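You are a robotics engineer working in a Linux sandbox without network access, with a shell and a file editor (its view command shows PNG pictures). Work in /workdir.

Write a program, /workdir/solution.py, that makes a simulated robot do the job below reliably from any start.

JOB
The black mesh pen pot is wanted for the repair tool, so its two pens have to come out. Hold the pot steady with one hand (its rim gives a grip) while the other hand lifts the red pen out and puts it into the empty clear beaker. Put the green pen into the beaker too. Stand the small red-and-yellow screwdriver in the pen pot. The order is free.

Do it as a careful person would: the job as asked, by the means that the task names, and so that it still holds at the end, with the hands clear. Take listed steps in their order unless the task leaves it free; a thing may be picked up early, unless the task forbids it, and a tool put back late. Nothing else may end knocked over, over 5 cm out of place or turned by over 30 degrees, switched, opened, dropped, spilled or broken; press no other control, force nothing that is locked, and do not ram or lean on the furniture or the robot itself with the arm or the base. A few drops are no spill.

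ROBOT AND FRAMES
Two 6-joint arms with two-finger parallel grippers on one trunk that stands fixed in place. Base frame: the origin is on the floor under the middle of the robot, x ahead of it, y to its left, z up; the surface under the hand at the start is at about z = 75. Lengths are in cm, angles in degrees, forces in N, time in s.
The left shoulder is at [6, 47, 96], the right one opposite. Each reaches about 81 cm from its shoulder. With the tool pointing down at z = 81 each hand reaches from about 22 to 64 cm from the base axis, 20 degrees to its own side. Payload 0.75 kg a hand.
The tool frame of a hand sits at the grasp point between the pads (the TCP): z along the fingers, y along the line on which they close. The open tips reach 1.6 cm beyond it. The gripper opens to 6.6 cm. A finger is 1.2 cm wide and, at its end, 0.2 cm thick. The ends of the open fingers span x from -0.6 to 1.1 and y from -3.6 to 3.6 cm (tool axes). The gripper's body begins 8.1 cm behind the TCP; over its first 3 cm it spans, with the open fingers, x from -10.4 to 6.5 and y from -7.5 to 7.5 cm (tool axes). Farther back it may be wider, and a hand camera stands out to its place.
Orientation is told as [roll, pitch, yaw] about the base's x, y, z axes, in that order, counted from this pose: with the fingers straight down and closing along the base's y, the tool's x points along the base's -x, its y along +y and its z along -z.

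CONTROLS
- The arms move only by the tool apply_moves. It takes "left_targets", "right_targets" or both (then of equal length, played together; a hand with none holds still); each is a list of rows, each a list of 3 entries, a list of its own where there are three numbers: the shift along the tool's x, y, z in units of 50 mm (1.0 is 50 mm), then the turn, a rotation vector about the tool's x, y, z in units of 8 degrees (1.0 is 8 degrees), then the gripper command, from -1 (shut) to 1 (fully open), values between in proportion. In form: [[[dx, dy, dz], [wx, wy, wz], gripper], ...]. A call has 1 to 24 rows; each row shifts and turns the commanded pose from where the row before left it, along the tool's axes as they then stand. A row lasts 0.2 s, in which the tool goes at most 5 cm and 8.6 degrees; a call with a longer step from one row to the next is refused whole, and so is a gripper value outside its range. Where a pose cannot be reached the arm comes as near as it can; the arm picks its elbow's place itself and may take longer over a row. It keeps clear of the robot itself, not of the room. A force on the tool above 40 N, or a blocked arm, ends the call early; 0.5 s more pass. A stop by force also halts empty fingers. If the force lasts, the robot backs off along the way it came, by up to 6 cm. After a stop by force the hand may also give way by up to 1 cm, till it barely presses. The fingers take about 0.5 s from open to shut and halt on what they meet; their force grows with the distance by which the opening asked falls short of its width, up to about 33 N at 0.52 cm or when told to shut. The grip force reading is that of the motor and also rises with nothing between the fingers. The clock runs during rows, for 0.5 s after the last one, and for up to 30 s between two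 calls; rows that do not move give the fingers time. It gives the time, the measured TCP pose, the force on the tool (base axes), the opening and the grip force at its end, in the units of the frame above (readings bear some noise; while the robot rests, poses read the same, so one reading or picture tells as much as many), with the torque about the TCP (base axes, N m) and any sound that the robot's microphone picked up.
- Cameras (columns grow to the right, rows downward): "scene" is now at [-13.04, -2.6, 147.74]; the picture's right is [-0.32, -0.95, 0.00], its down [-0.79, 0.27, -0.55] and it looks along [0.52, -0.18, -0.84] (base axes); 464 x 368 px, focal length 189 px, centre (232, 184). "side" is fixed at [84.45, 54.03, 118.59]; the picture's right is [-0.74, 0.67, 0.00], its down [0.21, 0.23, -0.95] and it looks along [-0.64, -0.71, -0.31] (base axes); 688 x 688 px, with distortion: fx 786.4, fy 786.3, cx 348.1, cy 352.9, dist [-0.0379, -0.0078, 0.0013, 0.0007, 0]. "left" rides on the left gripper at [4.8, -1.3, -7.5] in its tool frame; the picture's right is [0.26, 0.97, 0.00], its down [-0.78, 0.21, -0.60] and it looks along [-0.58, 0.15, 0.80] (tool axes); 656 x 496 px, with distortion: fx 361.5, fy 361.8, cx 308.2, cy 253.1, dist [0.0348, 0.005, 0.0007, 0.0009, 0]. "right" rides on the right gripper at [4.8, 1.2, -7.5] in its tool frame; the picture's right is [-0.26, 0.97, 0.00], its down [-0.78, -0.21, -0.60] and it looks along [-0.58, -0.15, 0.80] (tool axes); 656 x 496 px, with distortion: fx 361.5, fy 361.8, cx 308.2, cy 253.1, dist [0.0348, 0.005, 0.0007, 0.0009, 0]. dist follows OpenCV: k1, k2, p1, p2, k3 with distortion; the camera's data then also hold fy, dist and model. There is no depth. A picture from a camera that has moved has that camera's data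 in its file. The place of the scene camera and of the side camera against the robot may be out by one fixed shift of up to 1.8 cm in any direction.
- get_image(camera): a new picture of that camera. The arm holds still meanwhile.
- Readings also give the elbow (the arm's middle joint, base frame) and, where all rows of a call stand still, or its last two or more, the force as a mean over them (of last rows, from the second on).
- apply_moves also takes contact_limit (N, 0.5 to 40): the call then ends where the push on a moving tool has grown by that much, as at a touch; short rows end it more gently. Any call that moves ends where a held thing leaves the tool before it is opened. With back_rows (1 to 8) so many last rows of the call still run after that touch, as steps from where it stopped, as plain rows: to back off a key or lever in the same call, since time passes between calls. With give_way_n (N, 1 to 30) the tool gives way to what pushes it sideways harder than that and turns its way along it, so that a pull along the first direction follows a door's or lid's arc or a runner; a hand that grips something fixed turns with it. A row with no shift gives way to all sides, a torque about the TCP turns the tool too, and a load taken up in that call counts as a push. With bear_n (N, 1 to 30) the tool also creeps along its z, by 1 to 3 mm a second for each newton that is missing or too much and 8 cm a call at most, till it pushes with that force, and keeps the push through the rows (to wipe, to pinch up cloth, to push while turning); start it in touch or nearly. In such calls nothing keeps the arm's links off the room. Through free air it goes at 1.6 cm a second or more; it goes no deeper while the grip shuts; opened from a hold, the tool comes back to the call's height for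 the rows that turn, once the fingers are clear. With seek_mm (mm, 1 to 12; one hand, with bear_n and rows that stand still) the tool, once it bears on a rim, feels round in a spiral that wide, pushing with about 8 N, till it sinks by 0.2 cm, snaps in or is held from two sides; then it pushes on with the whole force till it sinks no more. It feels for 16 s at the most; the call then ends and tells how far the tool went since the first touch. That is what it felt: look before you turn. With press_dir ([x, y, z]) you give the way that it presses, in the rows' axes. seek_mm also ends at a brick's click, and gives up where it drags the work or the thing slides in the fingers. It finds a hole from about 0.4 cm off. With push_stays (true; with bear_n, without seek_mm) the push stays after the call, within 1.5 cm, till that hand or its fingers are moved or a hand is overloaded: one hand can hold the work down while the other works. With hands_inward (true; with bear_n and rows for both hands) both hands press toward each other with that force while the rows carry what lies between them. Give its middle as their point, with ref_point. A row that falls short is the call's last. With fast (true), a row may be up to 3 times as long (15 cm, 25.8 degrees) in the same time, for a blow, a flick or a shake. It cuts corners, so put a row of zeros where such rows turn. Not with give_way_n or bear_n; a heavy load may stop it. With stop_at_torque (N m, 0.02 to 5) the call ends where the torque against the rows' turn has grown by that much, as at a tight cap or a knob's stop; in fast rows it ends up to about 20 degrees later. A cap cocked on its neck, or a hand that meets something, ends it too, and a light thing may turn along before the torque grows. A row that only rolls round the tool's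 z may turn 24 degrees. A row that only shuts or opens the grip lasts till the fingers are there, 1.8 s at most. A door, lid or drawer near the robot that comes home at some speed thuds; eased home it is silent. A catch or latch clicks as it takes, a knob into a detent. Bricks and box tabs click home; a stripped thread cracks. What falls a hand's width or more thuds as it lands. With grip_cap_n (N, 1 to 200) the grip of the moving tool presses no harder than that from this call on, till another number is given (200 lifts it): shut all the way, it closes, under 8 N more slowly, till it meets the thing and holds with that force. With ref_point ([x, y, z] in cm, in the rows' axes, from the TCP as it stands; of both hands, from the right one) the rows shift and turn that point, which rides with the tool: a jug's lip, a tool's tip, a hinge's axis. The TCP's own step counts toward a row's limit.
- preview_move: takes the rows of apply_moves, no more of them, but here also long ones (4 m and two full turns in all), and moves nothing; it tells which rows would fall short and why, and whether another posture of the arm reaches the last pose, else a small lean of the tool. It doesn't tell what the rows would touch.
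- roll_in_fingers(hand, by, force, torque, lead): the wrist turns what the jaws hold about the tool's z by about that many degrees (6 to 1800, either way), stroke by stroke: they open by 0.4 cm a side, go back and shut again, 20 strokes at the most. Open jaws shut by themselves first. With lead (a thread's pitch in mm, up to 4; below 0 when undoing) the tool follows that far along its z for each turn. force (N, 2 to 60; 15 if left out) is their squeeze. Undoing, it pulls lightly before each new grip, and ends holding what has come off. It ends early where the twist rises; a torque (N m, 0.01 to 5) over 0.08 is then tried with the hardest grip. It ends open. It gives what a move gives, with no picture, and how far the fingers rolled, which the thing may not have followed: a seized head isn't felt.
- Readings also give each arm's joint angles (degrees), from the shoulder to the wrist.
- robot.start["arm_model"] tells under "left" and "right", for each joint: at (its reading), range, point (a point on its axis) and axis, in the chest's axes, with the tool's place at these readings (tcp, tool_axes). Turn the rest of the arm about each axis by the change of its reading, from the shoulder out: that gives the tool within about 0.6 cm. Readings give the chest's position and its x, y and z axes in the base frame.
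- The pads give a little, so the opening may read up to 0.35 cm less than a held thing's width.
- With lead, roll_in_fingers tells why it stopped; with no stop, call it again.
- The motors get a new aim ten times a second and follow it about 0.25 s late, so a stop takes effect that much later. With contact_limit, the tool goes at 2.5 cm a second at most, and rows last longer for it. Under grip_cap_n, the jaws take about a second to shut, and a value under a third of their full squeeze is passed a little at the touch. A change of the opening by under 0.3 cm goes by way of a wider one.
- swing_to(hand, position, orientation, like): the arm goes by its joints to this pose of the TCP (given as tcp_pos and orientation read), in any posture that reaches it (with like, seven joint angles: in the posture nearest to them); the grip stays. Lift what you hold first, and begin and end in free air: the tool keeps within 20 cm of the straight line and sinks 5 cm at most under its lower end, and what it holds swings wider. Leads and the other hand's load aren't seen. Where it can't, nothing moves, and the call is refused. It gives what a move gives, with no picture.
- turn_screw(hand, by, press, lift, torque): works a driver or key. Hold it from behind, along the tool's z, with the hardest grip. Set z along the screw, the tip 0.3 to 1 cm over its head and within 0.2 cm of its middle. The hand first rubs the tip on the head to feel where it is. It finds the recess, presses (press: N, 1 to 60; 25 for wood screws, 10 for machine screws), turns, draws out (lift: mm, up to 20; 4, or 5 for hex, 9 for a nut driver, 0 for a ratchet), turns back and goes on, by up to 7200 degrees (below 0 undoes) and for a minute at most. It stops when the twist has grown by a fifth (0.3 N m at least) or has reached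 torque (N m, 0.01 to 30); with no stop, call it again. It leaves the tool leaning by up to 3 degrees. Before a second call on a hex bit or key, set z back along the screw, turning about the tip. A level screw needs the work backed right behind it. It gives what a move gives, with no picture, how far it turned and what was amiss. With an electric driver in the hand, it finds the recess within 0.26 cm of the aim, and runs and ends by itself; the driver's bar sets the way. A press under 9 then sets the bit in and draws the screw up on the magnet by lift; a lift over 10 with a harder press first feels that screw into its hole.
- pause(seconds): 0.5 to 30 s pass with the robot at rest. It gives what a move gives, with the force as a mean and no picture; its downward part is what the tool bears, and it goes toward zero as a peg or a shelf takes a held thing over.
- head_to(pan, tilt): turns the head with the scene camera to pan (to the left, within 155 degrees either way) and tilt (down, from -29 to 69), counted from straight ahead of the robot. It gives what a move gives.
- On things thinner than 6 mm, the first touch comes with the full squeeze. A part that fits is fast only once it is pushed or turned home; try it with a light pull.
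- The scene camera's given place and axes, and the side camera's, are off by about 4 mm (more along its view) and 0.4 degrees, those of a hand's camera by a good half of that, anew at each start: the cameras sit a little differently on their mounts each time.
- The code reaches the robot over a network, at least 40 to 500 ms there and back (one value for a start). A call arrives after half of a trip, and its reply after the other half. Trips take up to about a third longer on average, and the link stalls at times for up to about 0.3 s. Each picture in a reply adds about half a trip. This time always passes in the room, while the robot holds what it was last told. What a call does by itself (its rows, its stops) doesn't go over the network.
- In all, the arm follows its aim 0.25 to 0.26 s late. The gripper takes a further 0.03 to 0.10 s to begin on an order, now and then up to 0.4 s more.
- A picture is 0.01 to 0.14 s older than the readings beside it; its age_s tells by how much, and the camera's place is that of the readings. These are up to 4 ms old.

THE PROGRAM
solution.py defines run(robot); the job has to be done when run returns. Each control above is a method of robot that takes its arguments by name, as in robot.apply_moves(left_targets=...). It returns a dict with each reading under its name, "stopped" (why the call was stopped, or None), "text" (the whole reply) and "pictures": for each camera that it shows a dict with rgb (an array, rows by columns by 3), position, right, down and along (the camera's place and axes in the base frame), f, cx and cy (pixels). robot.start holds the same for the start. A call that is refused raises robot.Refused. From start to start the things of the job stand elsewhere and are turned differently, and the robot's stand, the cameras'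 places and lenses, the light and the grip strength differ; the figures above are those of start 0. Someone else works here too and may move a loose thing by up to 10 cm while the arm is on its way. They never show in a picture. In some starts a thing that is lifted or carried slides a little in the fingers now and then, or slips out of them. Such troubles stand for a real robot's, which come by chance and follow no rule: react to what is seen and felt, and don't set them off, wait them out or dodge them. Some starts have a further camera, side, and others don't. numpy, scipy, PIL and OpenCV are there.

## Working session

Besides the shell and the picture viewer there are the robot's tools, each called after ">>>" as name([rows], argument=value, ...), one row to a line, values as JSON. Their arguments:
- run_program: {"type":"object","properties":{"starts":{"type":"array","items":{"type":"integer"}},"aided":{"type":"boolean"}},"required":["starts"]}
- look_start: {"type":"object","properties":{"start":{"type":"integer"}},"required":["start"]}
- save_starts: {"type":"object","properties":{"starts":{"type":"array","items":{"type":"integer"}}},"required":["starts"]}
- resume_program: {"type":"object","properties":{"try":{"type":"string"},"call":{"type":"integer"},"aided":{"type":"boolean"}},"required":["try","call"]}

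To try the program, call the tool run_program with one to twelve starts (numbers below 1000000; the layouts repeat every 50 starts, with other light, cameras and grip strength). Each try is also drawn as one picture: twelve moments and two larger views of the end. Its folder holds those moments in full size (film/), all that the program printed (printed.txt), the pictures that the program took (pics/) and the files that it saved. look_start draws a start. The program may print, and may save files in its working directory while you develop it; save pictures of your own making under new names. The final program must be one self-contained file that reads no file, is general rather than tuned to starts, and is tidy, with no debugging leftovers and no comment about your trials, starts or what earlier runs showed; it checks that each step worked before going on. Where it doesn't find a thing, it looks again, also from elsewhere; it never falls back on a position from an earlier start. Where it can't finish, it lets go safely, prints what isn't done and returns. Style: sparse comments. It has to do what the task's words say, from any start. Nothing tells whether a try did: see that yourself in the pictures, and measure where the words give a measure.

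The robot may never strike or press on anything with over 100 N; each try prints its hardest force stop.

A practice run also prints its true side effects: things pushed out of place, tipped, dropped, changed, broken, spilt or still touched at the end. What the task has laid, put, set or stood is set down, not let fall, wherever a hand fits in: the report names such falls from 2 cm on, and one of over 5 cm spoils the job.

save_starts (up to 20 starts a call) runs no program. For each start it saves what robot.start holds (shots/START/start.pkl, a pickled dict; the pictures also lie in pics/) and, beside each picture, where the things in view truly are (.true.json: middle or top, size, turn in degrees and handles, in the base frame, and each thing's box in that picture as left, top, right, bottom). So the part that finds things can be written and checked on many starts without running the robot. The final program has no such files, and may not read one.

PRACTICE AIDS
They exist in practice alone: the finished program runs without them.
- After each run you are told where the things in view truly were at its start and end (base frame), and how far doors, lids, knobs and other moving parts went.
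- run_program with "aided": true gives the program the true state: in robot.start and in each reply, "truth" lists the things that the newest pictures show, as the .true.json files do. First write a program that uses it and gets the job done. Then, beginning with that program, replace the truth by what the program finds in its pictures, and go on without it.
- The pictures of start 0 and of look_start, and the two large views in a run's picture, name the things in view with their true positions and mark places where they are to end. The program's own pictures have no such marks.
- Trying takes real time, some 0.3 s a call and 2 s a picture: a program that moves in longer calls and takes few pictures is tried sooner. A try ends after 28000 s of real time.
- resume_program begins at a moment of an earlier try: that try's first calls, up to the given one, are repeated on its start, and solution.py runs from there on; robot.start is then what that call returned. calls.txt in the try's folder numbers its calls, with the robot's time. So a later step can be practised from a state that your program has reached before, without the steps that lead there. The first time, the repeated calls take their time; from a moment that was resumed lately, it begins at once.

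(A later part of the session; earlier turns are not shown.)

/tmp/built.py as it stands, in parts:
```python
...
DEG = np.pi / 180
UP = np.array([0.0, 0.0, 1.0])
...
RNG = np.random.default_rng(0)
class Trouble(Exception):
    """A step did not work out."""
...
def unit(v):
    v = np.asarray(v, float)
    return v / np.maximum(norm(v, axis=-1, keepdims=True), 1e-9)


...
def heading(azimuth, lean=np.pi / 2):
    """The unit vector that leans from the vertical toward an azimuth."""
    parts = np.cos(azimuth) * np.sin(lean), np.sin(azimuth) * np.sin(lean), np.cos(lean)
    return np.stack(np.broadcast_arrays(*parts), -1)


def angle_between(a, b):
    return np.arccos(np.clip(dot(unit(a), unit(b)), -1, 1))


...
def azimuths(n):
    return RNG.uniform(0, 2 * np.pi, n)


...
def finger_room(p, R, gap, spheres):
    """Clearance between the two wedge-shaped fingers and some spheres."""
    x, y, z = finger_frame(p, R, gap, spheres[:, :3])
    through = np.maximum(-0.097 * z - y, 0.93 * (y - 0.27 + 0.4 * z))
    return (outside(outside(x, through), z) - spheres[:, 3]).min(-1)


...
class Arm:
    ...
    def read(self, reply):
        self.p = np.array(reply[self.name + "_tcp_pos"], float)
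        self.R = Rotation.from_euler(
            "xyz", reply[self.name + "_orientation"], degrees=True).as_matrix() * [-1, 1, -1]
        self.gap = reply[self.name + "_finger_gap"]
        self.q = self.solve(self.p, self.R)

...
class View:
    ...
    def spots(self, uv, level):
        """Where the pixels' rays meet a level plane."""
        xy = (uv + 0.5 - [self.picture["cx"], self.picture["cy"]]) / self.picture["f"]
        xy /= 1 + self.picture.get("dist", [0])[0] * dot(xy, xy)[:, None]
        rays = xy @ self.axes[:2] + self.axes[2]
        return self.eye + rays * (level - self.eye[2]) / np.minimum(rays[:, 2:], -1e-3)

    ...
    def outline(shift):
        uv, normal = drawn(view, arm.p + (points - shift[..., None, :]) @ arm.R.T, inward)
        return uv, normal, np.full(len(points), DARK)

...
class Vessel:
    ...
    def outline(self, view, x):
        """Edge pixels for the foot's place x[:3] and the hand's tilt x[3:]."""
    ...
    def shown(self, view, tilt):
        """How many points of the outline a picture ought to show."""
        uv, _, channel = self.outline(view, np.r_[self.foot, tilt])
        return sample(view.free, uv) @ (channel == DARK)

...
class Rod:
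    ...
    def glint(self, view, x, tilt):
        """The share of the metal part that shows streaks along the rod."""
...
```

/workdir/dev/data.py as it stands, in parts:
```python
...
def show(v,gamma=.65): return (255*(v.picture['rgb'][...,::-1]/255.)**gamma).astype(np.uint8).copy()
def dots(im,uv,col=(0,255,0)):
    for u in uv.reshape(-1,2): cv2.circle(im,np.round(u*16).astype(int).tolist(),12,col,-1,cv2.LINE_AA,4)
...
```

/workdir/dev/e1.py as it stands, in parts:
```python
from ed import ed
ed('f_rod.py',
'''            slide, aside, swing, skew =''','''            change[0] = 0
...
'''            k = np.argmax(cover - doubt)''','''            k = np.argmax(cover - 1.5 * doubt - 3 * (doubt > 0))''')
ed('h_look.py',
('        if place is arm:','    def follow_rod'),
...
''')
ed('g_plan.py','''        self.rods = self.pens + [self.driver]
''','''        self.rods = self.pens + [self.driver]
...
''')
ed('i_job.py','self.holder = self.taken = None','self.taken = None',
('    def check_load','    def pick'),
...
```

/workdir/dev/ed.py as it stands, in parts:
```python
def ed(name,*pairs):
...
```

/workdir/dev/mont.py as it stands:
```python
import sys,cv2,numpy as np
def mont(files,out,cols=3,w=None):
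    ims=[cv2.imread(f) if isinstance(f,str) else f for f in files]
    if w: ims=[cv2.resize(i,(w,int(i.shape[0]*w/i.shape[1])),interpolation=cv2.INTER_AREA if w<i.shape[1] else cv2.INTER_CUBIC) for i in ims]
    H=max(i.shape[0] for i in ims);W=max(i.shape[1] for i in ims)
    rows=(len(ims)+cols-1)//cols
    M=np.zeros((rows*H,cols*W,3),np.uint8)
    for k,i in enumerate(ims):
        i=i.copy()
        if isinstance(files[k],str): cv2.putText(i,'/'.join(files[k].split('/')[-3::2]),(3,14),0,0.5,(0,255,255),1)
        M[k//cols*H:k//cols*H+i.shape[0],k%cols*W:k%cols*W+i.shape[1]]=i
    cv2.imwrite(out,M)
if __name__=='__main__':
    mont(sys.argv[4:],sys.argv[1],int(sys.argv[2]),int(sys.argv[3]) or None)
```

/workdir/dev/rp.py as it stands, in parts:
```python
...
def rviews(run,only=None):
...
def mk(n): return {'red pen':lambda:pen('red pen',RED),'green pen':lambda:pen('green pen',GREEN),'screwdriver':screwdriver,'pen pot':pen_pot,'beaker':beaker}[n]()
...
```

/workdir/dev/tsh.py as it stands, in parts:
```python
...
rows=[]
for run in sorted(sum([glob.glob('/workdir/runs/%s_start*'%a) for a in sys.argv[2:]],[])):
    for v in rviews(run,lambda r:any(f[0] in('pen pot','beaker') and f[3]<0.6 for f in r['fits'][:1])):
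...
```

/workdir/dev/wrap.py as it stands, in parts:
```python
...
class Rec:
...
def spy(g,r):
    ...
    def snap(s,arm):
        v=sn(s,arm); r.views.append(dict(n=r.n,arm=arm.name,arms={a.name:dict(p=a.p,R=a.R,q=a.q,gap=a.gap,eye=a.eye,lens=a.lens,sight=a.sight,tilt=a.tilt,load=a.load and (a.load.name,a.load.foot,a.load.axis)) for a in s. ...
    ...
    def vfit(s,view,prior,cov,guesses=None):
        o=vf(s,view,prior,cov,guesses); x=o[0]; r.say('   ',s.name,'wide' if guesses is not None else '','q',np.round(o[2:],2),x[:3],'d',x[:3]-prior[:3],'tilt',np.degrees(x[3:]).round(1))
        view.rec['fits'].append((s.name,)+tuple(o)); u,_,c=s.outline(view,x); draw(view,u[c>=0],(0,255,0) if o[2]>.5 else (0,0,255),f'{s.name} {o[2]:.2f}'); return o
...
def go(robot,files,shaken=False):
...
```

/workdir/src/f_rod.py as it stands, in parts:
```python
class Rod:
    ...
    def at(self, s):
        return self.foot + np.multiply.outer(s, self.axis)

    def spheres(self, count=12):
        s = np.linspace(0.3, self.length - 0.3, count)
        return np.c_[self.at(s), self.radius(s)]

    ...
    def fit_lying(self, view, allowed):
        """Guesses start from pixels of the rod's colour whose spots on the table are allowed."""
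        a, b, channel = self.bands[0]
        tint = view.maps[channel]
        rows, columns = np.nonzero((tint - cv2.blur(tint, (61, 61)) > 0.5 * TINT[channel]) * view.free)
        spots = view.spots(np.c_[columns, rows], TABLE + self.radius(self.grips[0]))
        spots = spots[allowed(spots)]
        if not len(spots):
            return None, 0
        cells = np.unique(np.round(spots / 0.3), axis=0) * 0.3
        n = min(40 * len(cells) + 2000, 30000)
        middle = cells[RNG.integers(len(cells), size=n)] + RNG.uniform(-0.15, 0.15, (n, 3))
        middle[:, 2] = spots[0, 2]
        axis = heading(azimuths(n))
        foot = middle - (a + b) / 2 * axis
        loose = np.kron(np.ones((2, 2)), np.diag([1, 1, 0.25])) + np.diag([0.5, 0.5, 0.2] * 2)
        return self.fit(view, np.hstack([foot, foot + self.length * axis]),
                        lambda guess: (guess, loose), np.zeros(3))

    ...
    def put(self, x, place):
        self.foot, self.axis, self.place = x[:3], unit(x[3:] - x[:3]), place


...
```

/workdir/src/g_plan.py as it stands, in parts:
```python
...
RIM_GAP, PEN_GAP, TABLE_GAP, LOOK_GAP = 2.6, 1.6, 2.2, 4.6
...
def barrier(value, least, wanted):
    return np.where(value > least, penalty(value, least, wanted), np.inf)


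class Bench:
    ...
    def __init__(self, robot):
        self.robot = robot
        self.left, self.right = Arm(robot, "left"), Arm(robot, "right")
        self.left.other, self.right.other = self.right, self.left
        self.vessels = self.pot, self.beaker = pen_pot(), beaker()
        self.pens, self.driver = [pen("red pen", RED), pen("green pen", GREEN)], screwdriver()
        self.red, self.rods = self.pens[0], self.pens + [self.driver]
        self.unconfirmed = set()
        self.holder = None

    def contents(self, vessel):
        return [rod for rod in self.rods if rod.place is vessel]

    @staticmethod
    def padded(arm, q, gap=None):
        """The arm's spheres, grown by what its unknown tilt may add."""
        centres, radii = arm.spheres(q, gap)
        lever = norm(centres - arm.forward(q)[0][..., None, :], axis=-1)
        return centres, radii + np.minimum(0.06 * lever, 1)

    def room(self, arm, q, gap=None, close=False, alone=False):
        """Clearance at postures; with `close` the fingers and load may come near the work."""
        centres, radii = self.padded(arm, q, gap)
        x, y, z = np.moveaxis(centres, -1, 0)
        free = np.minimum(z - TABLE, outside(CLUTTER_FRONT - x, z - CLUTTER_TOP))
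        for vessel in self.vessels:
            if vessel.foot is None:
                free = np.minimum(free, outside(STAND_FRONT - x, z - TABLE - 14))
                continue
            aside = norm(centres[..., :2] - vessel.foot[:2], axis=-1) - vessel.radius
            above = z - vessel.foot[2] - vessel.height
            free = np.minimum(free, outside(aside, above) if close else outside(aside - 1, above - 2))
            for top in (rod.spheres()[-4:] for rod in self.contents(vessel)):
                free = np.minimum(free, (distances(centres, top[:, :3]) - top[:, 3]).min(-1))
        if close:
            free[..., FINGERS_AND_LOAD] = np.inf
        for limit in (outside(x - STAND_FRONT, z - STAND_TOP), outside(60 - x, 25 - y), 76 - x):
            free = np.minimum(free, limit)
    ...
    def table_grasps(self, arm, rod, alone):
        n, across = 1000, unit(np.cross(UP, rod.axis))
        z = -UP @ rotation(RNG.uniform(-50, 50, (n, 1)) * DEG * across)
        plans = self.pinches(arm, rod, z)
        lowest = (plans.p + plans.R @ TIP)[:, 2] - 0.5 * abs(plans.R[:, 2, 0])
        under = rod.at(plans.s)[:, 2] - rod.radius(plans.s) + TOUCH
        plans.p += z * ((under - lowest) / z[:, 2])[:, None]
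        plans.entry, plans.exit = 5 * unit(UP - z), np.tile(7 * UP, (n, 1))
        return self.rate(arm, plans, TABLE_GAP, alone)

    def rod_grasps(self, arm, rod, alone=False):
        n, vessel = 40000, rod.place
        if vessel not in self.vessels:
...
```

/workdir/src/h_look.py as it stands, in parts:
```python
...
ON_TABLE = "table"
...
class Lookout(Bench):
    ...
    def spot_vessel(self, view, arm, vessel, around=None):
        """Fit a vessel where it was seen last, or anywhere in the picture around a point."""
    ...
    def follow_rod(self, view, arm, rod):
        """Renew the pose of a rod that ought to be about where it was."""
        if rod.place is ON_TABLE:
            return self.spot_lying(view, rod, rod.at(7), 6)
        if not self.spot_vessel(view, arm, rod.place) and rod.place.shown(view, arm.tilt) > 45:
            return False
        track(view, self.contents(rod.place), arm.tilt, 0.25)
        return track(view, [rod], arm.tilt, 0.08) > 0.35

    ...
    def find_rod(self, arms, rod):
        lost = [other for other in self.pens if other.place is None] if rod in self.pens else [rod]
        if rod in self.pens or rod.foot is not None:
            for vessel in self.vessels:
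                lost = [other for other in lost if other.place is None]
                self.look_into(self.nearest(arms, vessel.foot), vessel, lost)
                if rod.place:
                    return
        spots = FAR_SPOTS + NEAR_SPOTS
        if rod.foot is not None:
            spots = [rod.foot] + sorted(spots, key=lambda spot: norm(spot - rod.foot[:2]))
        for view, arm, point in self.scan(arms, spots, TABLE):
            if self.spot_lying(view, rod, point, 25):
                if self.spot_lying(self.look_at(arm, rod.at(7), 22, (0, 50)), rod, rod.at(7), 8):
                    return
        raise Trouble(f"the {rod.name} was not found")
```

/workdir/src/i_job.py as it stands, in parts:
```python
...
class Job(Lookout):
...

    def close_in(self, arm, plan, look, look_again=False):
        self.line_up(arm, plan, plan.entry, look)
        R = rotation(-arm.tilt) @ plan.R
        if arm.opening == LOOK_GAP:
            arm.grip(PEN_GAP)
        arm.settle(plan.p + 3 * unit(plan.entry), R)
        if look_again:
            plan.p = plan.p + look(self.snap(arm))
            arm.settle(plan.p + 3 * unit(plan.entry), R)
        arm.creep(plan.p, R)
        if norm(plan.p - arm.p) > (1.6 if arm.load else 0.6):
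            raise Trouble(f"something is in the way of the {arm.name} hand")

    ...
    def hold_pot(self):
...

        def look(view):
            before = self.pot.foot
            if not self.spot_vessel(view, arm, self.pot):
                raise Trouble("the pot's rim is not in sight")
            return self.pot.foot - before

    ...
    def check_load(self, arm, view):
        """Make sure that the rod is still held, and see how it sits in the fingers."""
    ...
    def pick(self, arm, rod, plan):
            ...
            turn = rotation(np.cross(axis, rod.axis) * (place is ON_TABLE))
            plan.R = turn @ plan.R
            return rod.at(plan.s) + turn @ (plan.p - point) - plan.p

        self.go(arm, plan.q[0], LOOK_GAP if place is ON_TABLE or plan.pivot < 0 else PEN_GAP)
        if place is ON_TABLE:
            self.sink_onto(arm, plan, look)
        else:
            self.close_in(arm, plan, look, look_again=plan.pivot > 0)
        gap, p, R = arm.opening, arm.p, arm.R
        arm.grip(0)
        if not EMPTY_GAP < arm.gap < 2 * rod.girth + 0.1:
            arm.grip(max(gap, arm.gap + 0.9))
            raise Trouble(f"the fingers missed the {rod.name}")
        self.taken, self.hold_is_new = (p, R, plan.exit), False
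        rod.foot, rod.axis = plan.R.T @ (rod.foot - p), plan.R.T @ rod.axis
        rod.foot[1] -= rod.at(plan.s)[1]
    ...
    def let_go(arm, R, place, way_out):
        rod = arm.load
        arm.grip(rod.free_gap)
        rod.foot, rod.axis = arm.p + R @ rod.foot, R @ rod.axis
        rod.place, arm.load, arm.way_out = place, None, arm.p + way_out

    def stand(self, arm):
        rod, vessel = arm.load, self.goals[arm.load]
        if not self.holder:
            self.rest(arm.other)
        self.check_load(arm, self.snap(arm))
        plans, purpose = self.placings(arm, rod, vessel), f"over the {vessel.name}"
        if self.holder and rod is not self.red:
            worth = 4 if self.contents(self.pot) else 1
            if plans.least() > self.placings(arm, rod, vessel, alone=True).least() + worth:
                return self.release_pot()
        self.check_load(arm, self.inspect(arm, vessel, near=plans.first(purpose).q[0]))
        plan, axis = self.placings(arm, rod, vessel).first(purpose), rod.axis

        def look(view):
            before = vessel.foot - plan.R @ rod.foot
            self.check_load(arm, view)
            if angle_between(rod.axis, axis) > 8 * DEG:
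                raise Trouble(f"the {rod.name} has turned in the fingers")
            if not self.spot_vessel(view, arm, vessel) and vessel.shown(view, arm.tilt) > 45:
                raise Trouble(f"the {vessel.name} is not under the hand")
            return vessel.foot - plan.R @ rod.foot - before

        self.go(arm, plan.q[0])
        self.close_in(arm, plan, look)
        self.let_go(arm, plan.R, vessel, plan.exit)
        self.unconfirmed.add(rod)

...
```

```bash
cd /workdir; awk '$1>=108 && $1<=200' runs/028_start26/trace.txt | grep -v -E "glide|grip|heave|held|green|track|  (beaker|pen pot) |q 0.0|look_into" | cut -c1-100 | head -30;  awk '$1>=163 && $1<=170' runs/028_start24/trace.txt | cut -c1-120; R=runs/028_start24/ovl; S=runs/028_start26/ovl; python dev/mont.py /tmp/m.png 3 500 $R/165.jpg $R/174.jpg $R/191.jpg $R/237.jpg $S/114.jpg $S/175.jpg
```

```text
110     red pen q 0.89 [28.02 19.77 75.27] [ 0.79 -0.61  0.01]
112     red pen q 0.96 [27.75 19.73 74.67] [ 0.78 -0.62  0.03]
112 pick left red pen cost 3.4 s 11.3 pivot 64
113 sink_onto left cost 3.4 s 11.3 pivot 64 
114     red pen q 0.33 [28.97 18.48 75.15] [ 0.78 -0.63  0.01]
114 PRINT Setback: the red pen is not where it was.
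114 find_rod  red pen
130     red pen q 0.49 [27.07 20.46 75.37] [ 0.8  -0.59  0.  ]
132     red pen q 0.44 [27.54 20.52 75.42] [ 0.8  -0.6  -0.01]
134     red pen q 0.3 [27.71 19.8  75.37] [ 0.81 -0.59  0.  ]
136     red pen q 0.41 [27.32 20.01 75.31] [ 0.79 -0.62  0.  ]
138     red pen q 0.26 [60.74 33.91 75.37] [-1.    0.02 -0.  ]
140     red pen q 0.14 [54.57 -9.12 75.33] [-0.67 -0.74 -0.  ]
143     red pen q 0.16 [ 56.86 -18.02  75.5 ] [-1.   -0.05 -0.  ]
145     red pen q 0.41 [ 60.7  -31.88  75.49] [ 0.07  1.   -0.  ]
147     red pen q 0.46 [ 58.84 -18.96  75.46] [-1.   -0.07  0.  ]
149     red pen q 0.29 [ 85.48 -12.97  75.49] [ 0.14  0.99 -0.01]
151     red pen q 0.12 [ 46.6  -28.68  75.37] [ 0.04 -1.    0.  ]
153     red pen q 0.31 [ 61.12 -18.13  75.46] [-1.   -0.05  0.  ]
155     red pen q 0.35 [ 58.34 -17.68  75.57] [-1.   -0.06 -0.  ]
155 PRINT Setback: the red pen was not found.
155 find_rod  red pen
170     red pen q 0.56 [28.12 19.59 75.56] [ 0.8  -0.6  -0.01]
172     red pen q 0.9 [27.62 19.24 74.74] [ 0.79 -0.61  0.03]
172 pick left red pen cost 3.2 s 11.1 pivot 65
174 sink_onto left cost 3.2 s 11.1 pivot 65 
175     red pen q 0.29 [28.99 18.49 75.08] [ 0.78 -0.63  0.  ]
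175 PRINT Setback: the red pen is not where it was.
175 find_rod  red pen
191     red pen q 0.92 [27.99 19.97 75.13] [ 0.79 -0.61  0.01]
163     red pen q 0.98 [33.34 18.35 74.7 ] [ 0.02 -1.    0.01]
164       glide right [33.89  5.57 77.38] err [-0.07  0.04 -0.07] F [-8.6, -13.2, 7.6] gap 2.2
165     red pen q 0.98 [33.36 18.41 74.79] [ 0.02 -1.    0.  ]
166       glide right [33.92  5.62 77.44] err [-0.19  0.08 -0.06] F [-10.1, -12.4, 8.3] gap 2.2
167       glide right [33.92  5.62 77.44] err [ 0.2  -0.14 -0.27] F [8.1, 10.7, -9.0] gap 2.2
168       glide right [33.92  5.62 77.44] err [-0.11 -0.03 -0.17] F [9.3, 13.3, -11.4] gap 2.2
169       glide right [33.92  5.62 77.44] err [-0.1  -0.    0.01] F [-0.1, -0.3, -9.0] gap 2.2
170       heave right -0.81 [33.82  5.65 77.34] gap 2.2
170 PRINT Setback: something is under the right hand.
```

View /tmp/m.png

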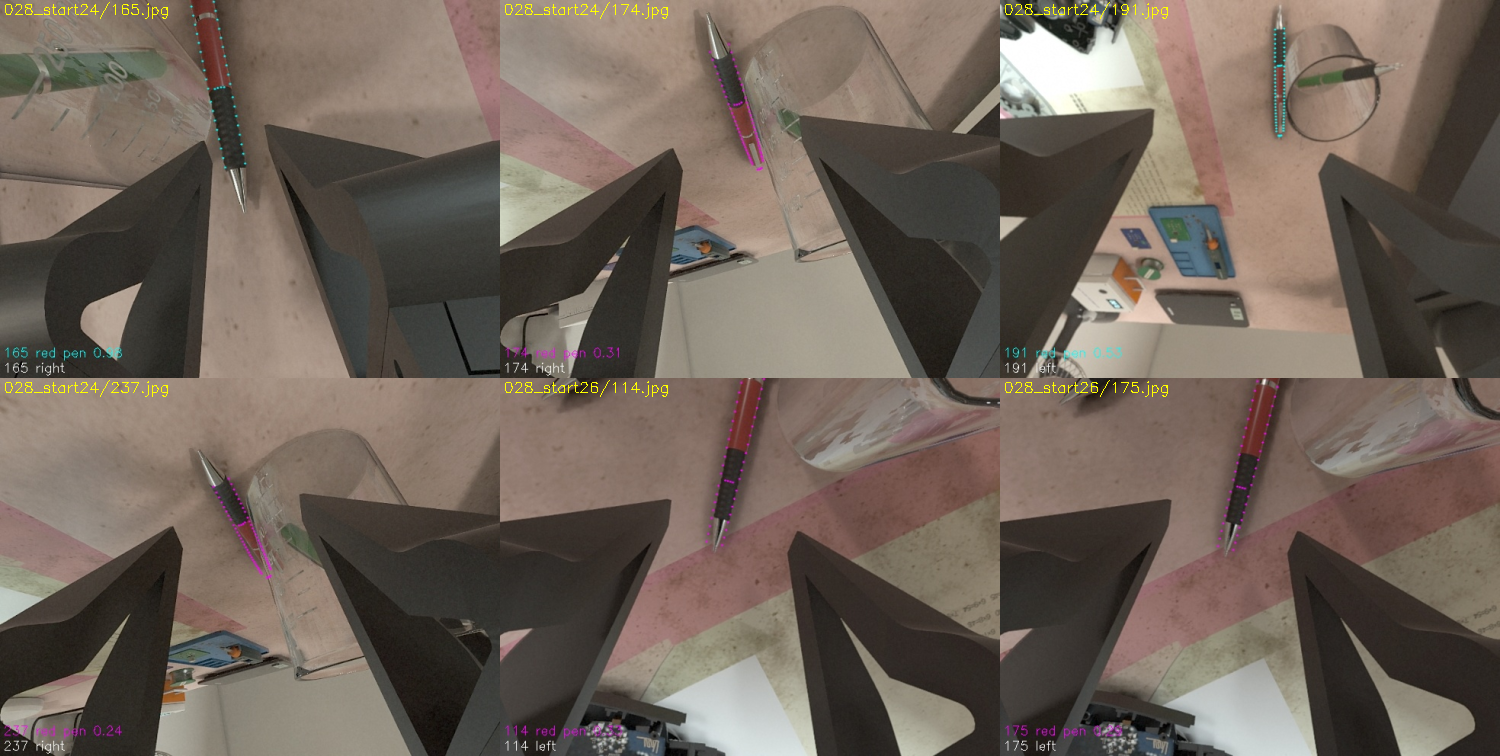

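```bash
cd /workdir/dev; python - <<'E'
from ed import ed
ed('f_rod.py','''        middle = cells[RNG.integers(len(cells), size=n)] + RNG.uniform(-0.15, 0.15, (n, 3))
        middle[:, 2] = spots[0, 2]
        axis = heading(azimuths(n))
        foot = middle - (a + b) / 2 * axis
''','''        seeds = cells[RNG.integers(len(cells), size=n)] + RNG.uniform(-0.15, 0.15, (n, 3))
        seeds[:, 2] = spots[0, 2]
        axis = heading(azimuths(n))
        foot = seeds - RNG.triangular(a, (a + b) / 2, b, (n, 1)) * axis
''','n = min(40 * len(cells) + 2000, 30000)','n = min(60 * len(cells) + 4000, 40000)')
ed('h_look.py',('    @staticmethod\n    def spot_lying','        if not self.spot_vessel(view, arm, rod.place)'),'''    @staticmethod
    def spot_lying(view, rod, around, within, least=0.53):
        x, quality = rod.fit_lying(view, lambda s: norm(s[:, :2] - around[:2], axis=1) < within)
        rod.place = None
        if quality > least:
            rod.put(x, ON_TABLE)
        return quality if rod.place else 0

    def follow_rod(self, view, arm, rod):
        """Renew the pose of a rod that ought to be about where it was."""
        if rod.place is ON_TABLE:
            ends = rod.at([0, rod.length])
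            quality = self.spot_lying(view, rod, rod.at(7), 6, least=0.2)
            if quality < 0.53 and norm(rod.at([0, rod.length]) - ends, axis=1).max() > 2.5:
                rod.put(ends.ravel(), None)
            return rod.place is ON_TABLE
''','if self.spot_lying(view, rod, point, 25):','if self.spot_lying(view, rod, point, 25, least=0.38):')
ed('g_plan.py','''        plans.entry, plans.exit = 5 * unit(UP - z), np.tile(7 * UP, (n, 1))
''','''        plans.entry, plans.exit = 5 * unit(UP - z), np.tile(7 * UP, (n, 1))
        walls = np.vstack([vessel.spheres() - [0, 0, depth, 0]
                           for vessel in self.vessels for depth in (3, 5, 7, 9)])
        plans.cost += 6 * barrier(finger_room(plans.p, plans.R, TABLE_GAP, walls), -0.4, 1.2)
''')
ed('i_job.py','def close_in(self, arm, plan, look, look_again=False):','def close_in(self, arm, plan, look, last_look=None):',
'''        if look_again:
            plan.p = plan.p + look(self.snap(arm))
''','''        if last_look:
            plan.p = plan.p + last_look(self.snap(arm))
''','look_again=plan.pivot > 0)','look if plan.pivot > 0 else None)',
('        def look(view):\n            before = vessel.foot - plan.R','        self.let_go(arm, plan.R, vessel'),'''        def sight_vessel(view):
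            before = vessel.foot
            if not self.spot_vessel(view, arm, vessel) and vessel.shown(view, arm.tilt) > 45:
                raise Trouble(f"the {vessel.name} is not under the hand")
            return vessel.foot - before

        def look(view):
            before = rod.foot
            self.check_load(arm, view)
            if angle_between(rod.axis, axis) > 8 * DEG:
                raise Trouble(f"the {rod.name} has turned in the fingers")
            return sight_vessel(view) - plan.R @ (rod.foot - before)

        self.go(arm, plan.q[0])
        self.close_in(arm, plan, look, sight_vessel)
''')
s=open('wrap.py').read()
s=s.replace("'q',np.round(o[2:],2),x[:3]","'q',np.round(o[2:],2),'of %d'%(s.foot is not None and s.shown(view,x[3:])),x[:3]")
open('wrap.py','w').write(s)
E
cat > tly.py <<'E'
from rp import *
import time
bad=0;N=0;Q=[]
for run in sorted(sum([glob.glob('/workdir/runs/%s_start*'%a) for a in sys.argv[1:]],[])):
    for v in rviews(run,lambda r:not r['arms'][r['arm']]['load'] and len(r['fits'])==1 and r['fits'][0][0] in('screwdriver','red pen','green pen')):
        f=v.rec['fits'][0]; rod=mk(f[0])
        if f[3]<.2 or (f[0][0]=='s' and v.n%2): continue
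        rod.put(f[1],None); c=rod.at(7)
        x,q=rod.fit_lying(v,lambda s:norm(s[:,:2]-c[:2],axis=1)<(25 if norm(v.eye-c)>28 else 6)); N+=1; Q.append((f[3],q))
        if norm(x[:3]-f[1][:3])>.6 and max(q,f[3])>.4 or abs(q-f[3])>.15: print(v.run,v.n,f[0],'%.2f -> %.2f'%(f[3],q),x[:3]-f[1][:3])
print(N,np.mean(Q,0))
E
python tly.py 028 & python tly.py 027 025 024; wait
```

```text
028_start26 114 red pen 0.33 -> 0.96 [-1.24  0.86 -0.07]
028_start26 147 red pen 0.46 -> 0.43 [ 0.99 -0.07 -0.05]
028_start26 153 red pen 0.31 -> 0.64 [-14.42 -13.51  -0.09]
028_start26 175 red pen 0.29 -> 0.94 [-1.3   0.89 -0.05]
028_start26 195 red pen 0.27 -> 0.94 [-0.7   1.09 -0.4 ]
028_start26 236 red pen 0.45 -> 0.35 [11.48 -4.41 -0.06]
028_start26 262 red pen 0.34 -> 0.96 [-1.12  0.78 -0.08]
028_start26 279 red pen 0.27 -> 0.42 [-0.64  0.66  0.19]
028_start26 281 red pen 0.35 -> 0.41 [-0.63  0.62  0.05]
028_start26 296 red pen 0.40 -> 0.43 [ 1.91 -0.01 -0.16]
028_start26 324 green pen 0.41 -> 0.41 [ 1.13 14.96 -0.1 ]
107 [0.56 0.59]
025_start84 163 red pen 0.35 -> 0.54 [-1.41 -0.01  0.05]
025_start84 188 red pen 0.41 -> 0.48 [  2.91 -13.5    0.03]
025_start84 190 red pen 0.46 -> 0.48 [  3.34 -13.49  -0.04]
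025_start84 192 red pen 0.44 -> 0.45 [ 0.89  0.07 -0.05]
025_start84 194 red pen 0.72 -> 0.49 [  7.47 -26.48   0.1 ]
025_start84 199 red pen 0.47 -> 0.70 [ 0.05 -1.07  0.04]
025_start84 223 red pen 0.28 -> 0.44 [-3.47  0.47  0.13]
025_start84 229 red pen 0.52 -> 0.29 [ -4.75 -15.41   0.02]
025_start84 239 red pen 0.41 -> 0.44 [-4.07 13.37 -0.07]
025_start84 244 red pen 0.70 -> 0.17 [ 0.81 -5.25  0.04]
025_start84 293 red pen 0.34 -> 0.55 [1.13 0.63 0.04]
025_start84 304 red pen 0.30 -> 0.71 [-15.57  -2.94  -0.1 ]
123 [0.67 0.67]
```

```bash
cd /workdir/dev; cat > tly2.py <<'E'
from rp import *
F=[]
for run,ns in (('028_start26',(153,147)),('025_start84',(194,244,304,163))):
    for v in rviews(run,lambda r:r['n'] in ns):
        f=v.rec['fits'][0]; rod=mk(f[0]); rod.put(f[1],None); c=rod.at(7); im=show(v); dots(im,rod.outline(v,f[1],np.zeros(3))[0],(255,0,255))
        qs=[]
        for k in range(4):
            x,q=rod.fit_lying(v,lambda s:norm(s[:,:2]-c[:2],axis=1)<(25 if norm(v.eye-c)>28 else 6)); qs.append((round(q,2),round(rod.glint(v,x,np.zeros(3)),2)))
            dots(im,rod.outline(v,x,np.zeros(3))[0],(255,255,0))
        print(run,v.n,np.array(qs).tolist()); F.append('/tmp/a%d.jpg'%v.n); cv2.imwrite(F[-1],im)
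print(*F)
E
python tly2.py; python mont.py /tmp/m.png 3 560 /tmp/a147.jpg /tmp/a153.jpg /tmp/a163.jpg /tmp/a194.jpg /tmp/a244.jpg /tmp/a304.jpg
```

```text
028_start26 147 [[0.47, 0.17], [0.47, 0.5], [0.46, 0.4], [0.47, 0.63]]
028_start26 153 [[0.46, 0.0], [0.45, 0.0], [0.46, 0.0], [0.46, 0.0]]
025_start84 163 [[0.31, 1.0], [0.36, 1.0], [0.33, 1.0], [0.51, 0.3]]
025_start84 194 [[0.44, 0.15], [0.49, 0.14], [0.51, 0.15], [0.49, 0.1]]
025_start84 244 [[0.16, 0.83], [0.18, 0.8], [0.17, 0.82], [0.17, 0.89]]
025_start84 304 [[0.72, 0.0], [0.62, 0.0], [0.68, 0.0], [0.72, 0.0]]
/tmp/a147.jpg /tmp/a153.jpg /tmp/a163.jpg /tmp/a194.jpg /tmp/a244.jpg /tmp/a304.jpg
```

View /tmp/m.png

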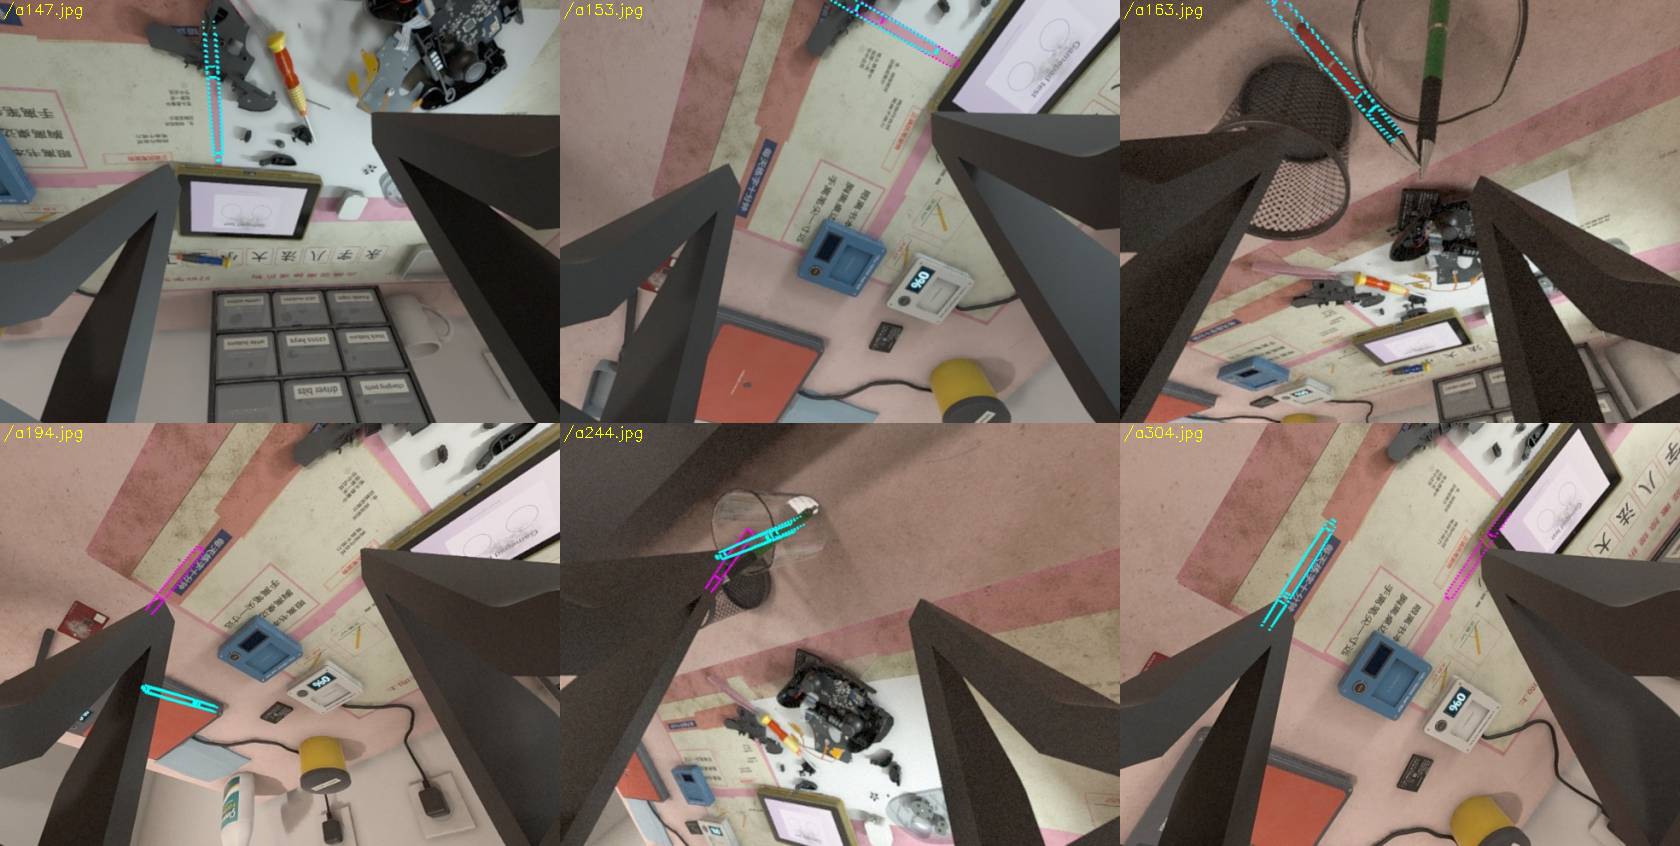

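>>> run_program(starts=[24,26,29,30], aided=true)

```text
start 24: the program ran to its end; ended at 614 s after 229 calls; force stops 0; side effects: none; picture: runs/029_start24/film.png
truly, at the start (base frame, cm): pen pot middle [24.6, -8.4, 79.9], turned -53.0 degrees; pen middle [24.4, -9.5, 81.4], turned -52.0 degrees; beaker top [30.4, 9.6, 75.4], turned 48.0 degrees; pen middle [25.8, -8.4, 81.4], turned -56.0 degrees; red screwdriver middle [58.1, -12.2, 75.7], turned -151.0 degrees; pen pot top [24.6, -8.4, 75.4], turned -53.0 degrees; lab beaker middle [30.3, 9.5, 79.7], turned 48.0 degrees; thumb stick middle [47.6, -2.0, 78.2], turned to -0.0 degrees (shut 0.0, open 20.0); ribbon cable middle [50.4, -4.3, 77.7], turned to 0.1 degrees (shut 0.0, open 50.0); worn battery pack middle [46.8, -4.4, 75.3], turned -34.0 degrees; thumb stick middle [53.7, 1.1, 78.3], turned to -0.0 degrees (shut 0.0, open 20.0); ribbon loop middle [52.1, -5.3, 78.1], turned to -0.0 degrees (shut 0.0, open 50.0); opened gamepad middle [51.6, -1.7, 76.6], turned -90.0 degrees; flex contact pad middle [54.6, -7.7, 78.3], turned to 1.5 degrees (shut 0.0, open 50.0); pair of tweezers middle [48.2, -19.9, 75.5], turned -134.0 degrees; tweezer leg middle [47.8, -21.1, 75.5], turned to -0.0 degrees (shut 0.0, open 4.0)
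truly, at the end (base frame, cm): pen pot middle [24.9, -8.3, 79.9], turned -49.0 degrees; pen middle [30.2, 11.1, 81.5], turned -69.0 degrees; beaker top [29.1, 11.6, 75.4], turned 58.0 degrees; pen middle [29.2, 10.7, 81.5], turned -66.0 degrees; red screwdriver middle [25.5, -8.1, 79.8], turned -170.0 degrees; pen pot top [24.9, -8.3, 75.4], turned -49.0 degrees; cordless soldering iron middle [47.8, 41.7, 76.2], turned -90.0 degrees; tweezer leg middle [47.8, -21.1, 75.5], turned to -0.0 degrees (shut 0.0, open 4.0); pair of tweezers middle [48.2, -19.9, 75.5], turned -134.0 degrees; soldering tray middle [51.5, 41.0, 75.7], turned -90.0 degrees; green circuit board middle [54.2, 36.0, 75.6], turned -90.0 degrees; swivel cap middle [22.2, -8.7, 84.7], turned to -2.1 degrees (shut 0.0, open 360.0); lab beaker middle [29.0, 11.5, 79.7], turned 58.0 degrees; inner frame middle [54.3, -19.3, 75.7], turned -123.0 degrees; red circuit board middle [46.5, -57.0, 75.3], turned -90.0 degrees
truly, parts that move: thumb stick turns from 0 (shut) to 20 (open) degrees: -0 at the start, -0 to -0 on the way, -0 at the end; ribbon cable turns from 0 (shut) to 50 (open) degrees: 0.1 at the start, 0.1 to 0.1 on the way, 0.1 at the end; thumb stick turns from 0 (shut) to 20 (open) degrees: -0 at the start, -0 to -0 on the way, -0 at the end; ribbon loop turns from 0 (shut) to 50 (open) degrees: -0 at the start, -0 to -0 on the way, -0 at the end; flex contact pad turns from 0 (shut) to 50 (open) degrees: 1.5 at the start, 1.5 to 1.5 on the way, 1.5 at the end; tweezer leg turns from 0 (shut) to 4 (open) degrees: -0 at the start, -0 to -0 on the way, -0 at the end; flex tail turns from 0 (shut) to 50 (open) degrees: -0 at the start, -0 to -0 on the way, -0 at the end; swivel cap turns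 from 0 (shut) to 360 (open) degrees: -0 at the start, -2.1 to 2 on the way, -2.1 at the end
12 SHIFT pen pot [ 2.  -4.4]
17 Setback: the pot's rim is not in sight.
28 Setback: the pot has moved.
65 SHIFT beaker [6.4 5.6]
73 Setback: the beaker is not under the hand.
83 Setback: the beaker is not where it was.
123 Setback: the green pen is not where it was.
144 SHIFT screwdriver [ 4.6 -6.5]
147 Setback: the screwdriver is not where it was.
185 SHIFT pen pot [ 2.6 -3.6]
190 Setback: the pen pot is not under the hand.
199 Setback: the pen pot is not under the hand.
205 Setback: the pen pot is not under the hand.
229 Done: both pens are in the beaker and the screwdriver stands in the pen pot.

start 26: the program ran to its end; ended at 456 s after 207 calls; force stops 0; side effects: none; picture: runs/029_start26/film.png
truly, at the start (base frame, cm): pen pot middle [32.1, -13.9, 79.9], turned 97.0 degrees; pen middle [32.9, -13.1, 81.4], turned 97.0 degrees; beaker top [33.7, 20.0, 75.4], turned 120.0 degrees; pen middle [31.0, -13.3, 81.4], turned 94.0 degrees; red screwdriver middle [53.1, -12.2, 75.7], turned -151.0 degrees; pen pot top [32.1, -13.9, 75.4], turned 97.0 degrees; thumb stick middle [42.6, -2.0, 78.2], turned to -0.0 degrees (shut 0.0, open 20.0); lab beaker middle [33.8, 19.8, 79.7], turned 120.0 degrees; thumb stick middle [48.7, 1.1, 78.3], turned to -0.0 degrees (shut 0.0, open 20.0); ribbon cable middle [45.4, -4.3, 77.7], turned to 0.1 degrees (shut 0.0, open 50.0); opened gamepad middle [46.6, -1.6, 76.6], turned -90.0 degrees; ribbon loop middle [47.1, -5.3, 78.1], turned to -0.0 degrees (shut 0.0, open 50.0); worn battery pack middle [41.8, -4.4, 75.3], turned -34.0 degrees; flex tail middle [52.3, -2.4, 78.4], turned to -0.0 degrees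 (shut 0.0, open 50.0); flex contact pad middle [49.6, -7.6, 78.3], turned to 1.5 degrees (shut 0.0, open 50.0); key board middle [50.6, -4.1, 77.2], turned -90.0 degrees
truly, at the end (base frame, cm): pen pot middle [31.9, -13.6, 79.9], turned 101.0 degrees; pen middle [34.3, 18.2, 82.2], turned -104.0 degrees; beaker top [34.0, 19.9, 75.4], turned 119.0 degrees; pen middle [34.8, 19.3, 81.4], turned -60.0 degrees; red screwdriver middle [31.9, -13.1, 80.2], turned 106.0 degrees; pen pot top [31.9, -13.6, 75.4], turned 101.0 degrees; iron's power key middle [42.8, 41.6, 77.2], slid to -0.0 (shut 0.0, open 0.2); swivel cap middle [31.1, -10.4, 85.4], turned to 1.6 degrees (shut 0.0, open 360.0); lab beaker middle [34.1, 19.8, 79.7], turned 119.0 degrees; cordless soldering iron middle [42.8, 41.7, 76.2], turned -90.0 degrees; soldering tray middle [46.5, 41.0, 75.7], turned -90.0 degrees; green circuit board middle [49.2, 36.0, 75.6], turned -90.0 degrees; tweezer leg middle [42.8, -21.1, 75.5], turned to -0.0 degrees (shut 0.0, open 4.0); pair of tweezers middle [43.2, -19.9, 75.5], turned -134.0 degrees; inner frame middle [49.3, -19.3, 75.7], turned -123.0 degrees; test key middle [58.7, -47.4, 76.8], slid to -0.0 (shut 0.0, open 0.2)
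truly, parts that move: thumb stick turns from 0 (shut) to 20 (open) degrees: -0 at the start, -0 to -0 on the way, -0 at the end; thumb stick turns from 0 (shut) to 20 (open) degrees: -0 at the start, -0 to -0 on the way, -0 at the end; ribbon cable turns from 0 (shut) to 50 (open) degrees: 0.1 at the start, 0.1 to 0.1 on the way, 0.1 at the end; ribbon loop turns from 0 (shut) to 50 (open) degrees: -0 at the start, -0 to -0 on the way, -0 at the end; flex tail turns from 0 (shut) to 50 (open) degrees: -0 at the start, -0 to -0 on the way, -0 at the end; flex contact pad turns from 0 (shut) to 50 (open) degrees: 1.5 at the start, 1.5 to 1.5 on the way, 1.5 at the end; tweezer leg turns from 0 (shut) to 4 (open) degrees: -0 at the start, -0 to -0 on the way, -0 at the end; iron's power key slides from 0 (shut) to 2 (open) mm: -0 at the start, -0 to -0 on the way, -0 at the end
16 SHIFT pen pot [-1.6 -2.7]
20 Setback: the pot's rim is not in sight.
54 Setback: something is in the way of the left hand.
74 SHIFT beaker [-4.4  0.9]
83 Setback: the beaker is not under the hand.
154 SHIFT screwdriver [-0.8  4.5]
156 Setback: the target has moved.
177 SHIFT pen pot [-4.1  2. ]
181 Setback: the pen pot is not under the hand.
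207 Done: both pens are in the beaker and the screwdriver stands in the pen pot.

start 29: the program ran to its end; ended at 1028 s after 408 calls; force stops 0; side effects: none; picture: runs/029_start29/film.png
truly, at the start (base frame, cm): pen pot middle [25.5, -6.2, 79.9], turned -7.0 degrees; pen middle [26.1, -7.1, 81.4], turned -6.0 degrees; beaker top [38.2, -5.4, 75.4], turned 85.0 degrees; pen middle [26.3, -5.3, 81.4], turned -10.0 degrees; red screwdriver middle [58.1, -17.2, 75.7], turned -151.0 degrees; pen pot top [25.5, -6.2, 75.4], turned -7.0 degrees; lab beaker middle [38.2, -5.6, 79.7], turned 85.0 degrees; pair of tweezers middle [48.2, -24.9, 75.5], turned -134.0 degrees; thumb stick middle [47.6, -7.0, 78.2], turned to -0.0 degrees (shut 0.0, open 20.0); tweezer leg middle [47.8, -26.1, 75.5], turned to -0.0 degrees (shut 0.0, open 4.0); thumb stick middle [53.7, -3.9, 78.3], turned to -0.0 degrees (shut 0.0, open 20.0); swivel cap middle [52.9, -20.1, 75.8], turned to -0.0 degrees (shut 0.0, open 360.0); ribbon cable middle [50.4, -9.3, 77.7], turned to 0.1 degrees (shut 0.0, open 50.0); inner frame middle [54.3, -24.3, 75.7], turned -123.0 degrees; opened gamepad middle [51.6, -6.7, 76.6], turned -90.0 degrees; worn battery pack middle [46.8, -9.4, 75.3], turned -34.0 degrees
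truly, at the end (base frame, cm): pen pot middle [25.6, -6.4, 79.9], turned -6.0 degrees; pen middle [38.6, -3.1, 81.5], turned -74.0 degrees; pen middle [39.1, -9.9, 82.0], turned -65.0 degrees; red screwdriver middle [25.3, -5.6, 80.3], turned 120.0 degrees; pen pot top [25.6, -6.4, 75.4], turned -6.0 degrees; cordless soldering iron middle [47.8, 36.7, 76.2], turned -90.0 degrees; pair of tweezers middle [48.2, -24.9, 75.5], turned -134.0 degrees; tweezer leg middle [47.8, -26.1, 75.5], turned to -0.0 degrees (shut 0.0, open 4.0); soldering tray middle [51.5, 36.0, 75.7], turned -90.0 degrees; green circuit board middle [54.2, 31.0, 75.6], turned -90.0 degrees; inner frame middle [54.3, -24.3, 75.7], turned -123.0 degrees; lab beaker middle [38.7, -8.4, 79.7], turned 79.0 degrees; swivel cap middle [24.0, -3.4, 85.6], turned to 1.6 degrees (shut 0.0, open 360.0); flex contact pad middle [54.6, -12.7, 78.3], turned to 1.5 degrees (shut 0.0, open 50.0); ribbon loop middle [52.1, -10.3, 78.1], turned to -0.0 degrees (shut 0.0, open 50.0); solder reel middle [62.9, 42.2, 76.2], turned -130.0 degrees
truly, parts that move: thumb stick turns from 0 (shut) to 20 (open) degrees: -0 at the start, -0 to -0 on the way, -0 at the end; tweezer leg turns from 0 (shut) to 4 (open) degrees: -0 at the start, -0 to -0 on the way, -0 at the end; thumb stick turns from 0 (shut) to 20 (open) degrees: -0 at the start, -0 to -0 on the way, -0 at the end; swivel cap turns from 0 (shut) to 360 (open) degrees: -0 at the start, -0 to 1.6 on the way, 1.6 at the end; ribbon cable turns from 0 (shut) to 50 (open) degrees: 0.1 at the start, 0.1 to 0.1 on the way, 0.1 at the end; ribbon loop turns from 0 (shut) to 50 (open) degrees: -0 at the start, -0 to -0 on the way, -0 at the end; flex tail turns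 from 0 (shut) to 50 (open) degrees: -0 at the start, -0 to -0 on the way, -0 at the end; flex contact pad turns from 0 (shut) to 50 (open) degrees: 1.5 at the start, 1.5 to 1.5 on the way, 1.5 at the end
16 SHIFT pen pot [ 3.6 -4.7]
21 Setback: the pot's rim is not in sight.
31 Setback: the pot has moved.
64 SHIFT beaker [-1.1  3.6]
156 Setback: the red pen is not where it was.
191 Setback: the red pen is not where it was.
210 Setback: the red pen is not where it was.
238 Setback: the red pen is not where it was.
264 Setback: the red pen is not where it was.
297 Setback: the red pen is not where it was.
327 Setback: the red pen is not where it was.
331 SHIFT screwdriver [-0.2  7.6]
334 Setback: the screwdriver is not where it was.
368 SHIFT pen pot [-1.7 -4.4]
373 Setback: the pen pot is not under the hand.
378 Setback: the pen pot is not under the hand.
383 Setback: the pen pot is not under the hand.
408 Not done: the red pen is not in the beaker.

start 30: the program ran to its end; ended at 617 s after 240 calls; force stops 0; side effects: none; picture: runs/029_start30/film.png
truly, at the start (base frame, cm): pen pot middle [26.4, -4.4, 79.9], turned -124.0 degrees; pen middle [25.3, -4.6, 81.4], turned -123.0 degrees; beaker top [26.3, 7.4, 75.4], turned -53.0 degrees; pen middle [26.8, -5.5, 81.4], turned -127.0 degrees; red screwdriver middle [53.1, -17.2, 75.7], turned -151.0 degrees; pen pot top [26.4, -4.4, 75.4], turned -124.0 degrees; lab beaker middle [26.2, 7.5, 79.7], turned -53.0 degrees; thumb stick middle [42.6, -7.0, 78.2], turned to -0.0 degrees (shut 0.0, open 20.0); pair of tweezers middle [43.2, -24.9, 75.5], turned -134.0 degrees; tweezer leg middle [42.8, -26.1, 75.5], turned to -0.0 degrees (shut 0.0, open 4.0); thumb stick middle [48.7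, -3.9, 78.3], turned to -0.0 degrees (shut 0.0, open 20.0); swivel cap middle [47.9, -20.1, 75.8], turned to -0.0 degrees (shut 0.0, open 360.0); ribbon cable middle [45.4, -9.3, 77.7], turned to 0.1 degrees (shut 0.0, open 50.0); ribbon loop middle [47.1, -10.3, 78.1], turned to -0.0 degrees (shut 0.0, open 50.0); flex contact pad middle [49.6, -12.7, 78.3], turned to 1.5 degrees (shut 0.0, open 50.0); inner frame middle [49.3, -24.3, 75.7], turned -123.0 degrees
truly, at the end (base frame, cm): pen pot middle [25.4, -4.6, 79.9], turned -137.0 degrees; pen middle [26.2, 5.6, 82.0], turned -72.0 degrees; beaker top [26.3, 7.4, 75.4], turned -53.0 degrees; pen middle [27.5, 6.4, 81.9], turned -64.0 degrees; red screwdriver middle [26.0, -4.6, 79.9], turned 145.0 degrees; pen pot top [25.4, -4.6, 75.4], turned -137.0 degrees; cordless soldering iron middle [42.8, 36.7, 76.2], turned -90.0 degrees; tweezer leg middle [42.8, -26.1, 75.5], turned to -0.0 degrees (shut 0.0, open 4.0); pair of tweezers middle [43.2, -24.9, 75.5], turned -134.0 degrees; soldering tray middle [46.5, 36.0, 75.7], turned -90.0 degrees; green circuit board middle [49.2, 31.0, 75.6], turned -90.0 degrees; inner frame middle [49.3, -24.3, 75.7], turned -123.0 degrees; flex contact pad middle [49.6, -12.7, 78.3], turned to 1.5 degrees (shut 0.0, open 50.0); solder reel middle [57.9, 42.2, 76.2], turned -130.0 degrees; blue circuit board middle [58.5, 34.0, 75.3], turned -90.0 degrees; ribbon loop middle [47.1, -10.3, 78.1], turned to -0.0 degrees (shut 0.0, open 50.0)
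truly, parts that move: thumb stick turns from 0 (shut) to 20 (open) degrees: -0 at the start, -0 to -0 on the way, -0 at the end; tweezer leg turns from 0 (shut) to 4 (open) degrees: -0 at the start, -0 to -0 on the way, -0 at the end; thumb stick turns from 0 (shut) to 20 (open) degrees: -0 at the start, -0 to -0 on the way, -0 at the end; swivel cap turns from 0 (shut) to 360 (open) degrees: -0 at the start, -0 to 1.8 on the way, 1.2 at the end; ribbon cable turns from 0 (shut) to 50 (open) degrees: 0.1 at the start, 0.1 to 0.1 on the way, 0.1 at the end; ribbon loop turns from 0 (shut) to 50 (open) degrees: -0 at the start, -0 to -0 on the way, -0 at the end; flex contact pad turns from 0 (shut) to 50 (open) degrees: 1.5 at the start, 1.5 to 1.5 on the way, 1.5 at the end; flex tail turns from 0 (shut) to 50 (open) degrees: -0 at the start, -0 to -0 on the way, -0 at the end
18 SHIFT pen pot [7.2 1.5]
22 Setback: the pot's rim is not in sight.
29 Setback: the pen pot is not where it was.
71 Setback: the fingers missed the red pen.
89 SHIFT beaker [ 3.2 -1.8]
90 Setback: no free pose over the beaker.
180 SHIFT screwdriver [-0.5 -4.1]
182 Setback: the target has moved.
199 SHIFT pen pot [ 6.6 -1.9]
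204 Setback: the pen pot is not under the hand.
211 Setback: the pen pot is not where it was.
240 Done: both pens are in the beaker and the screwdriver stands in the pen pot.
```

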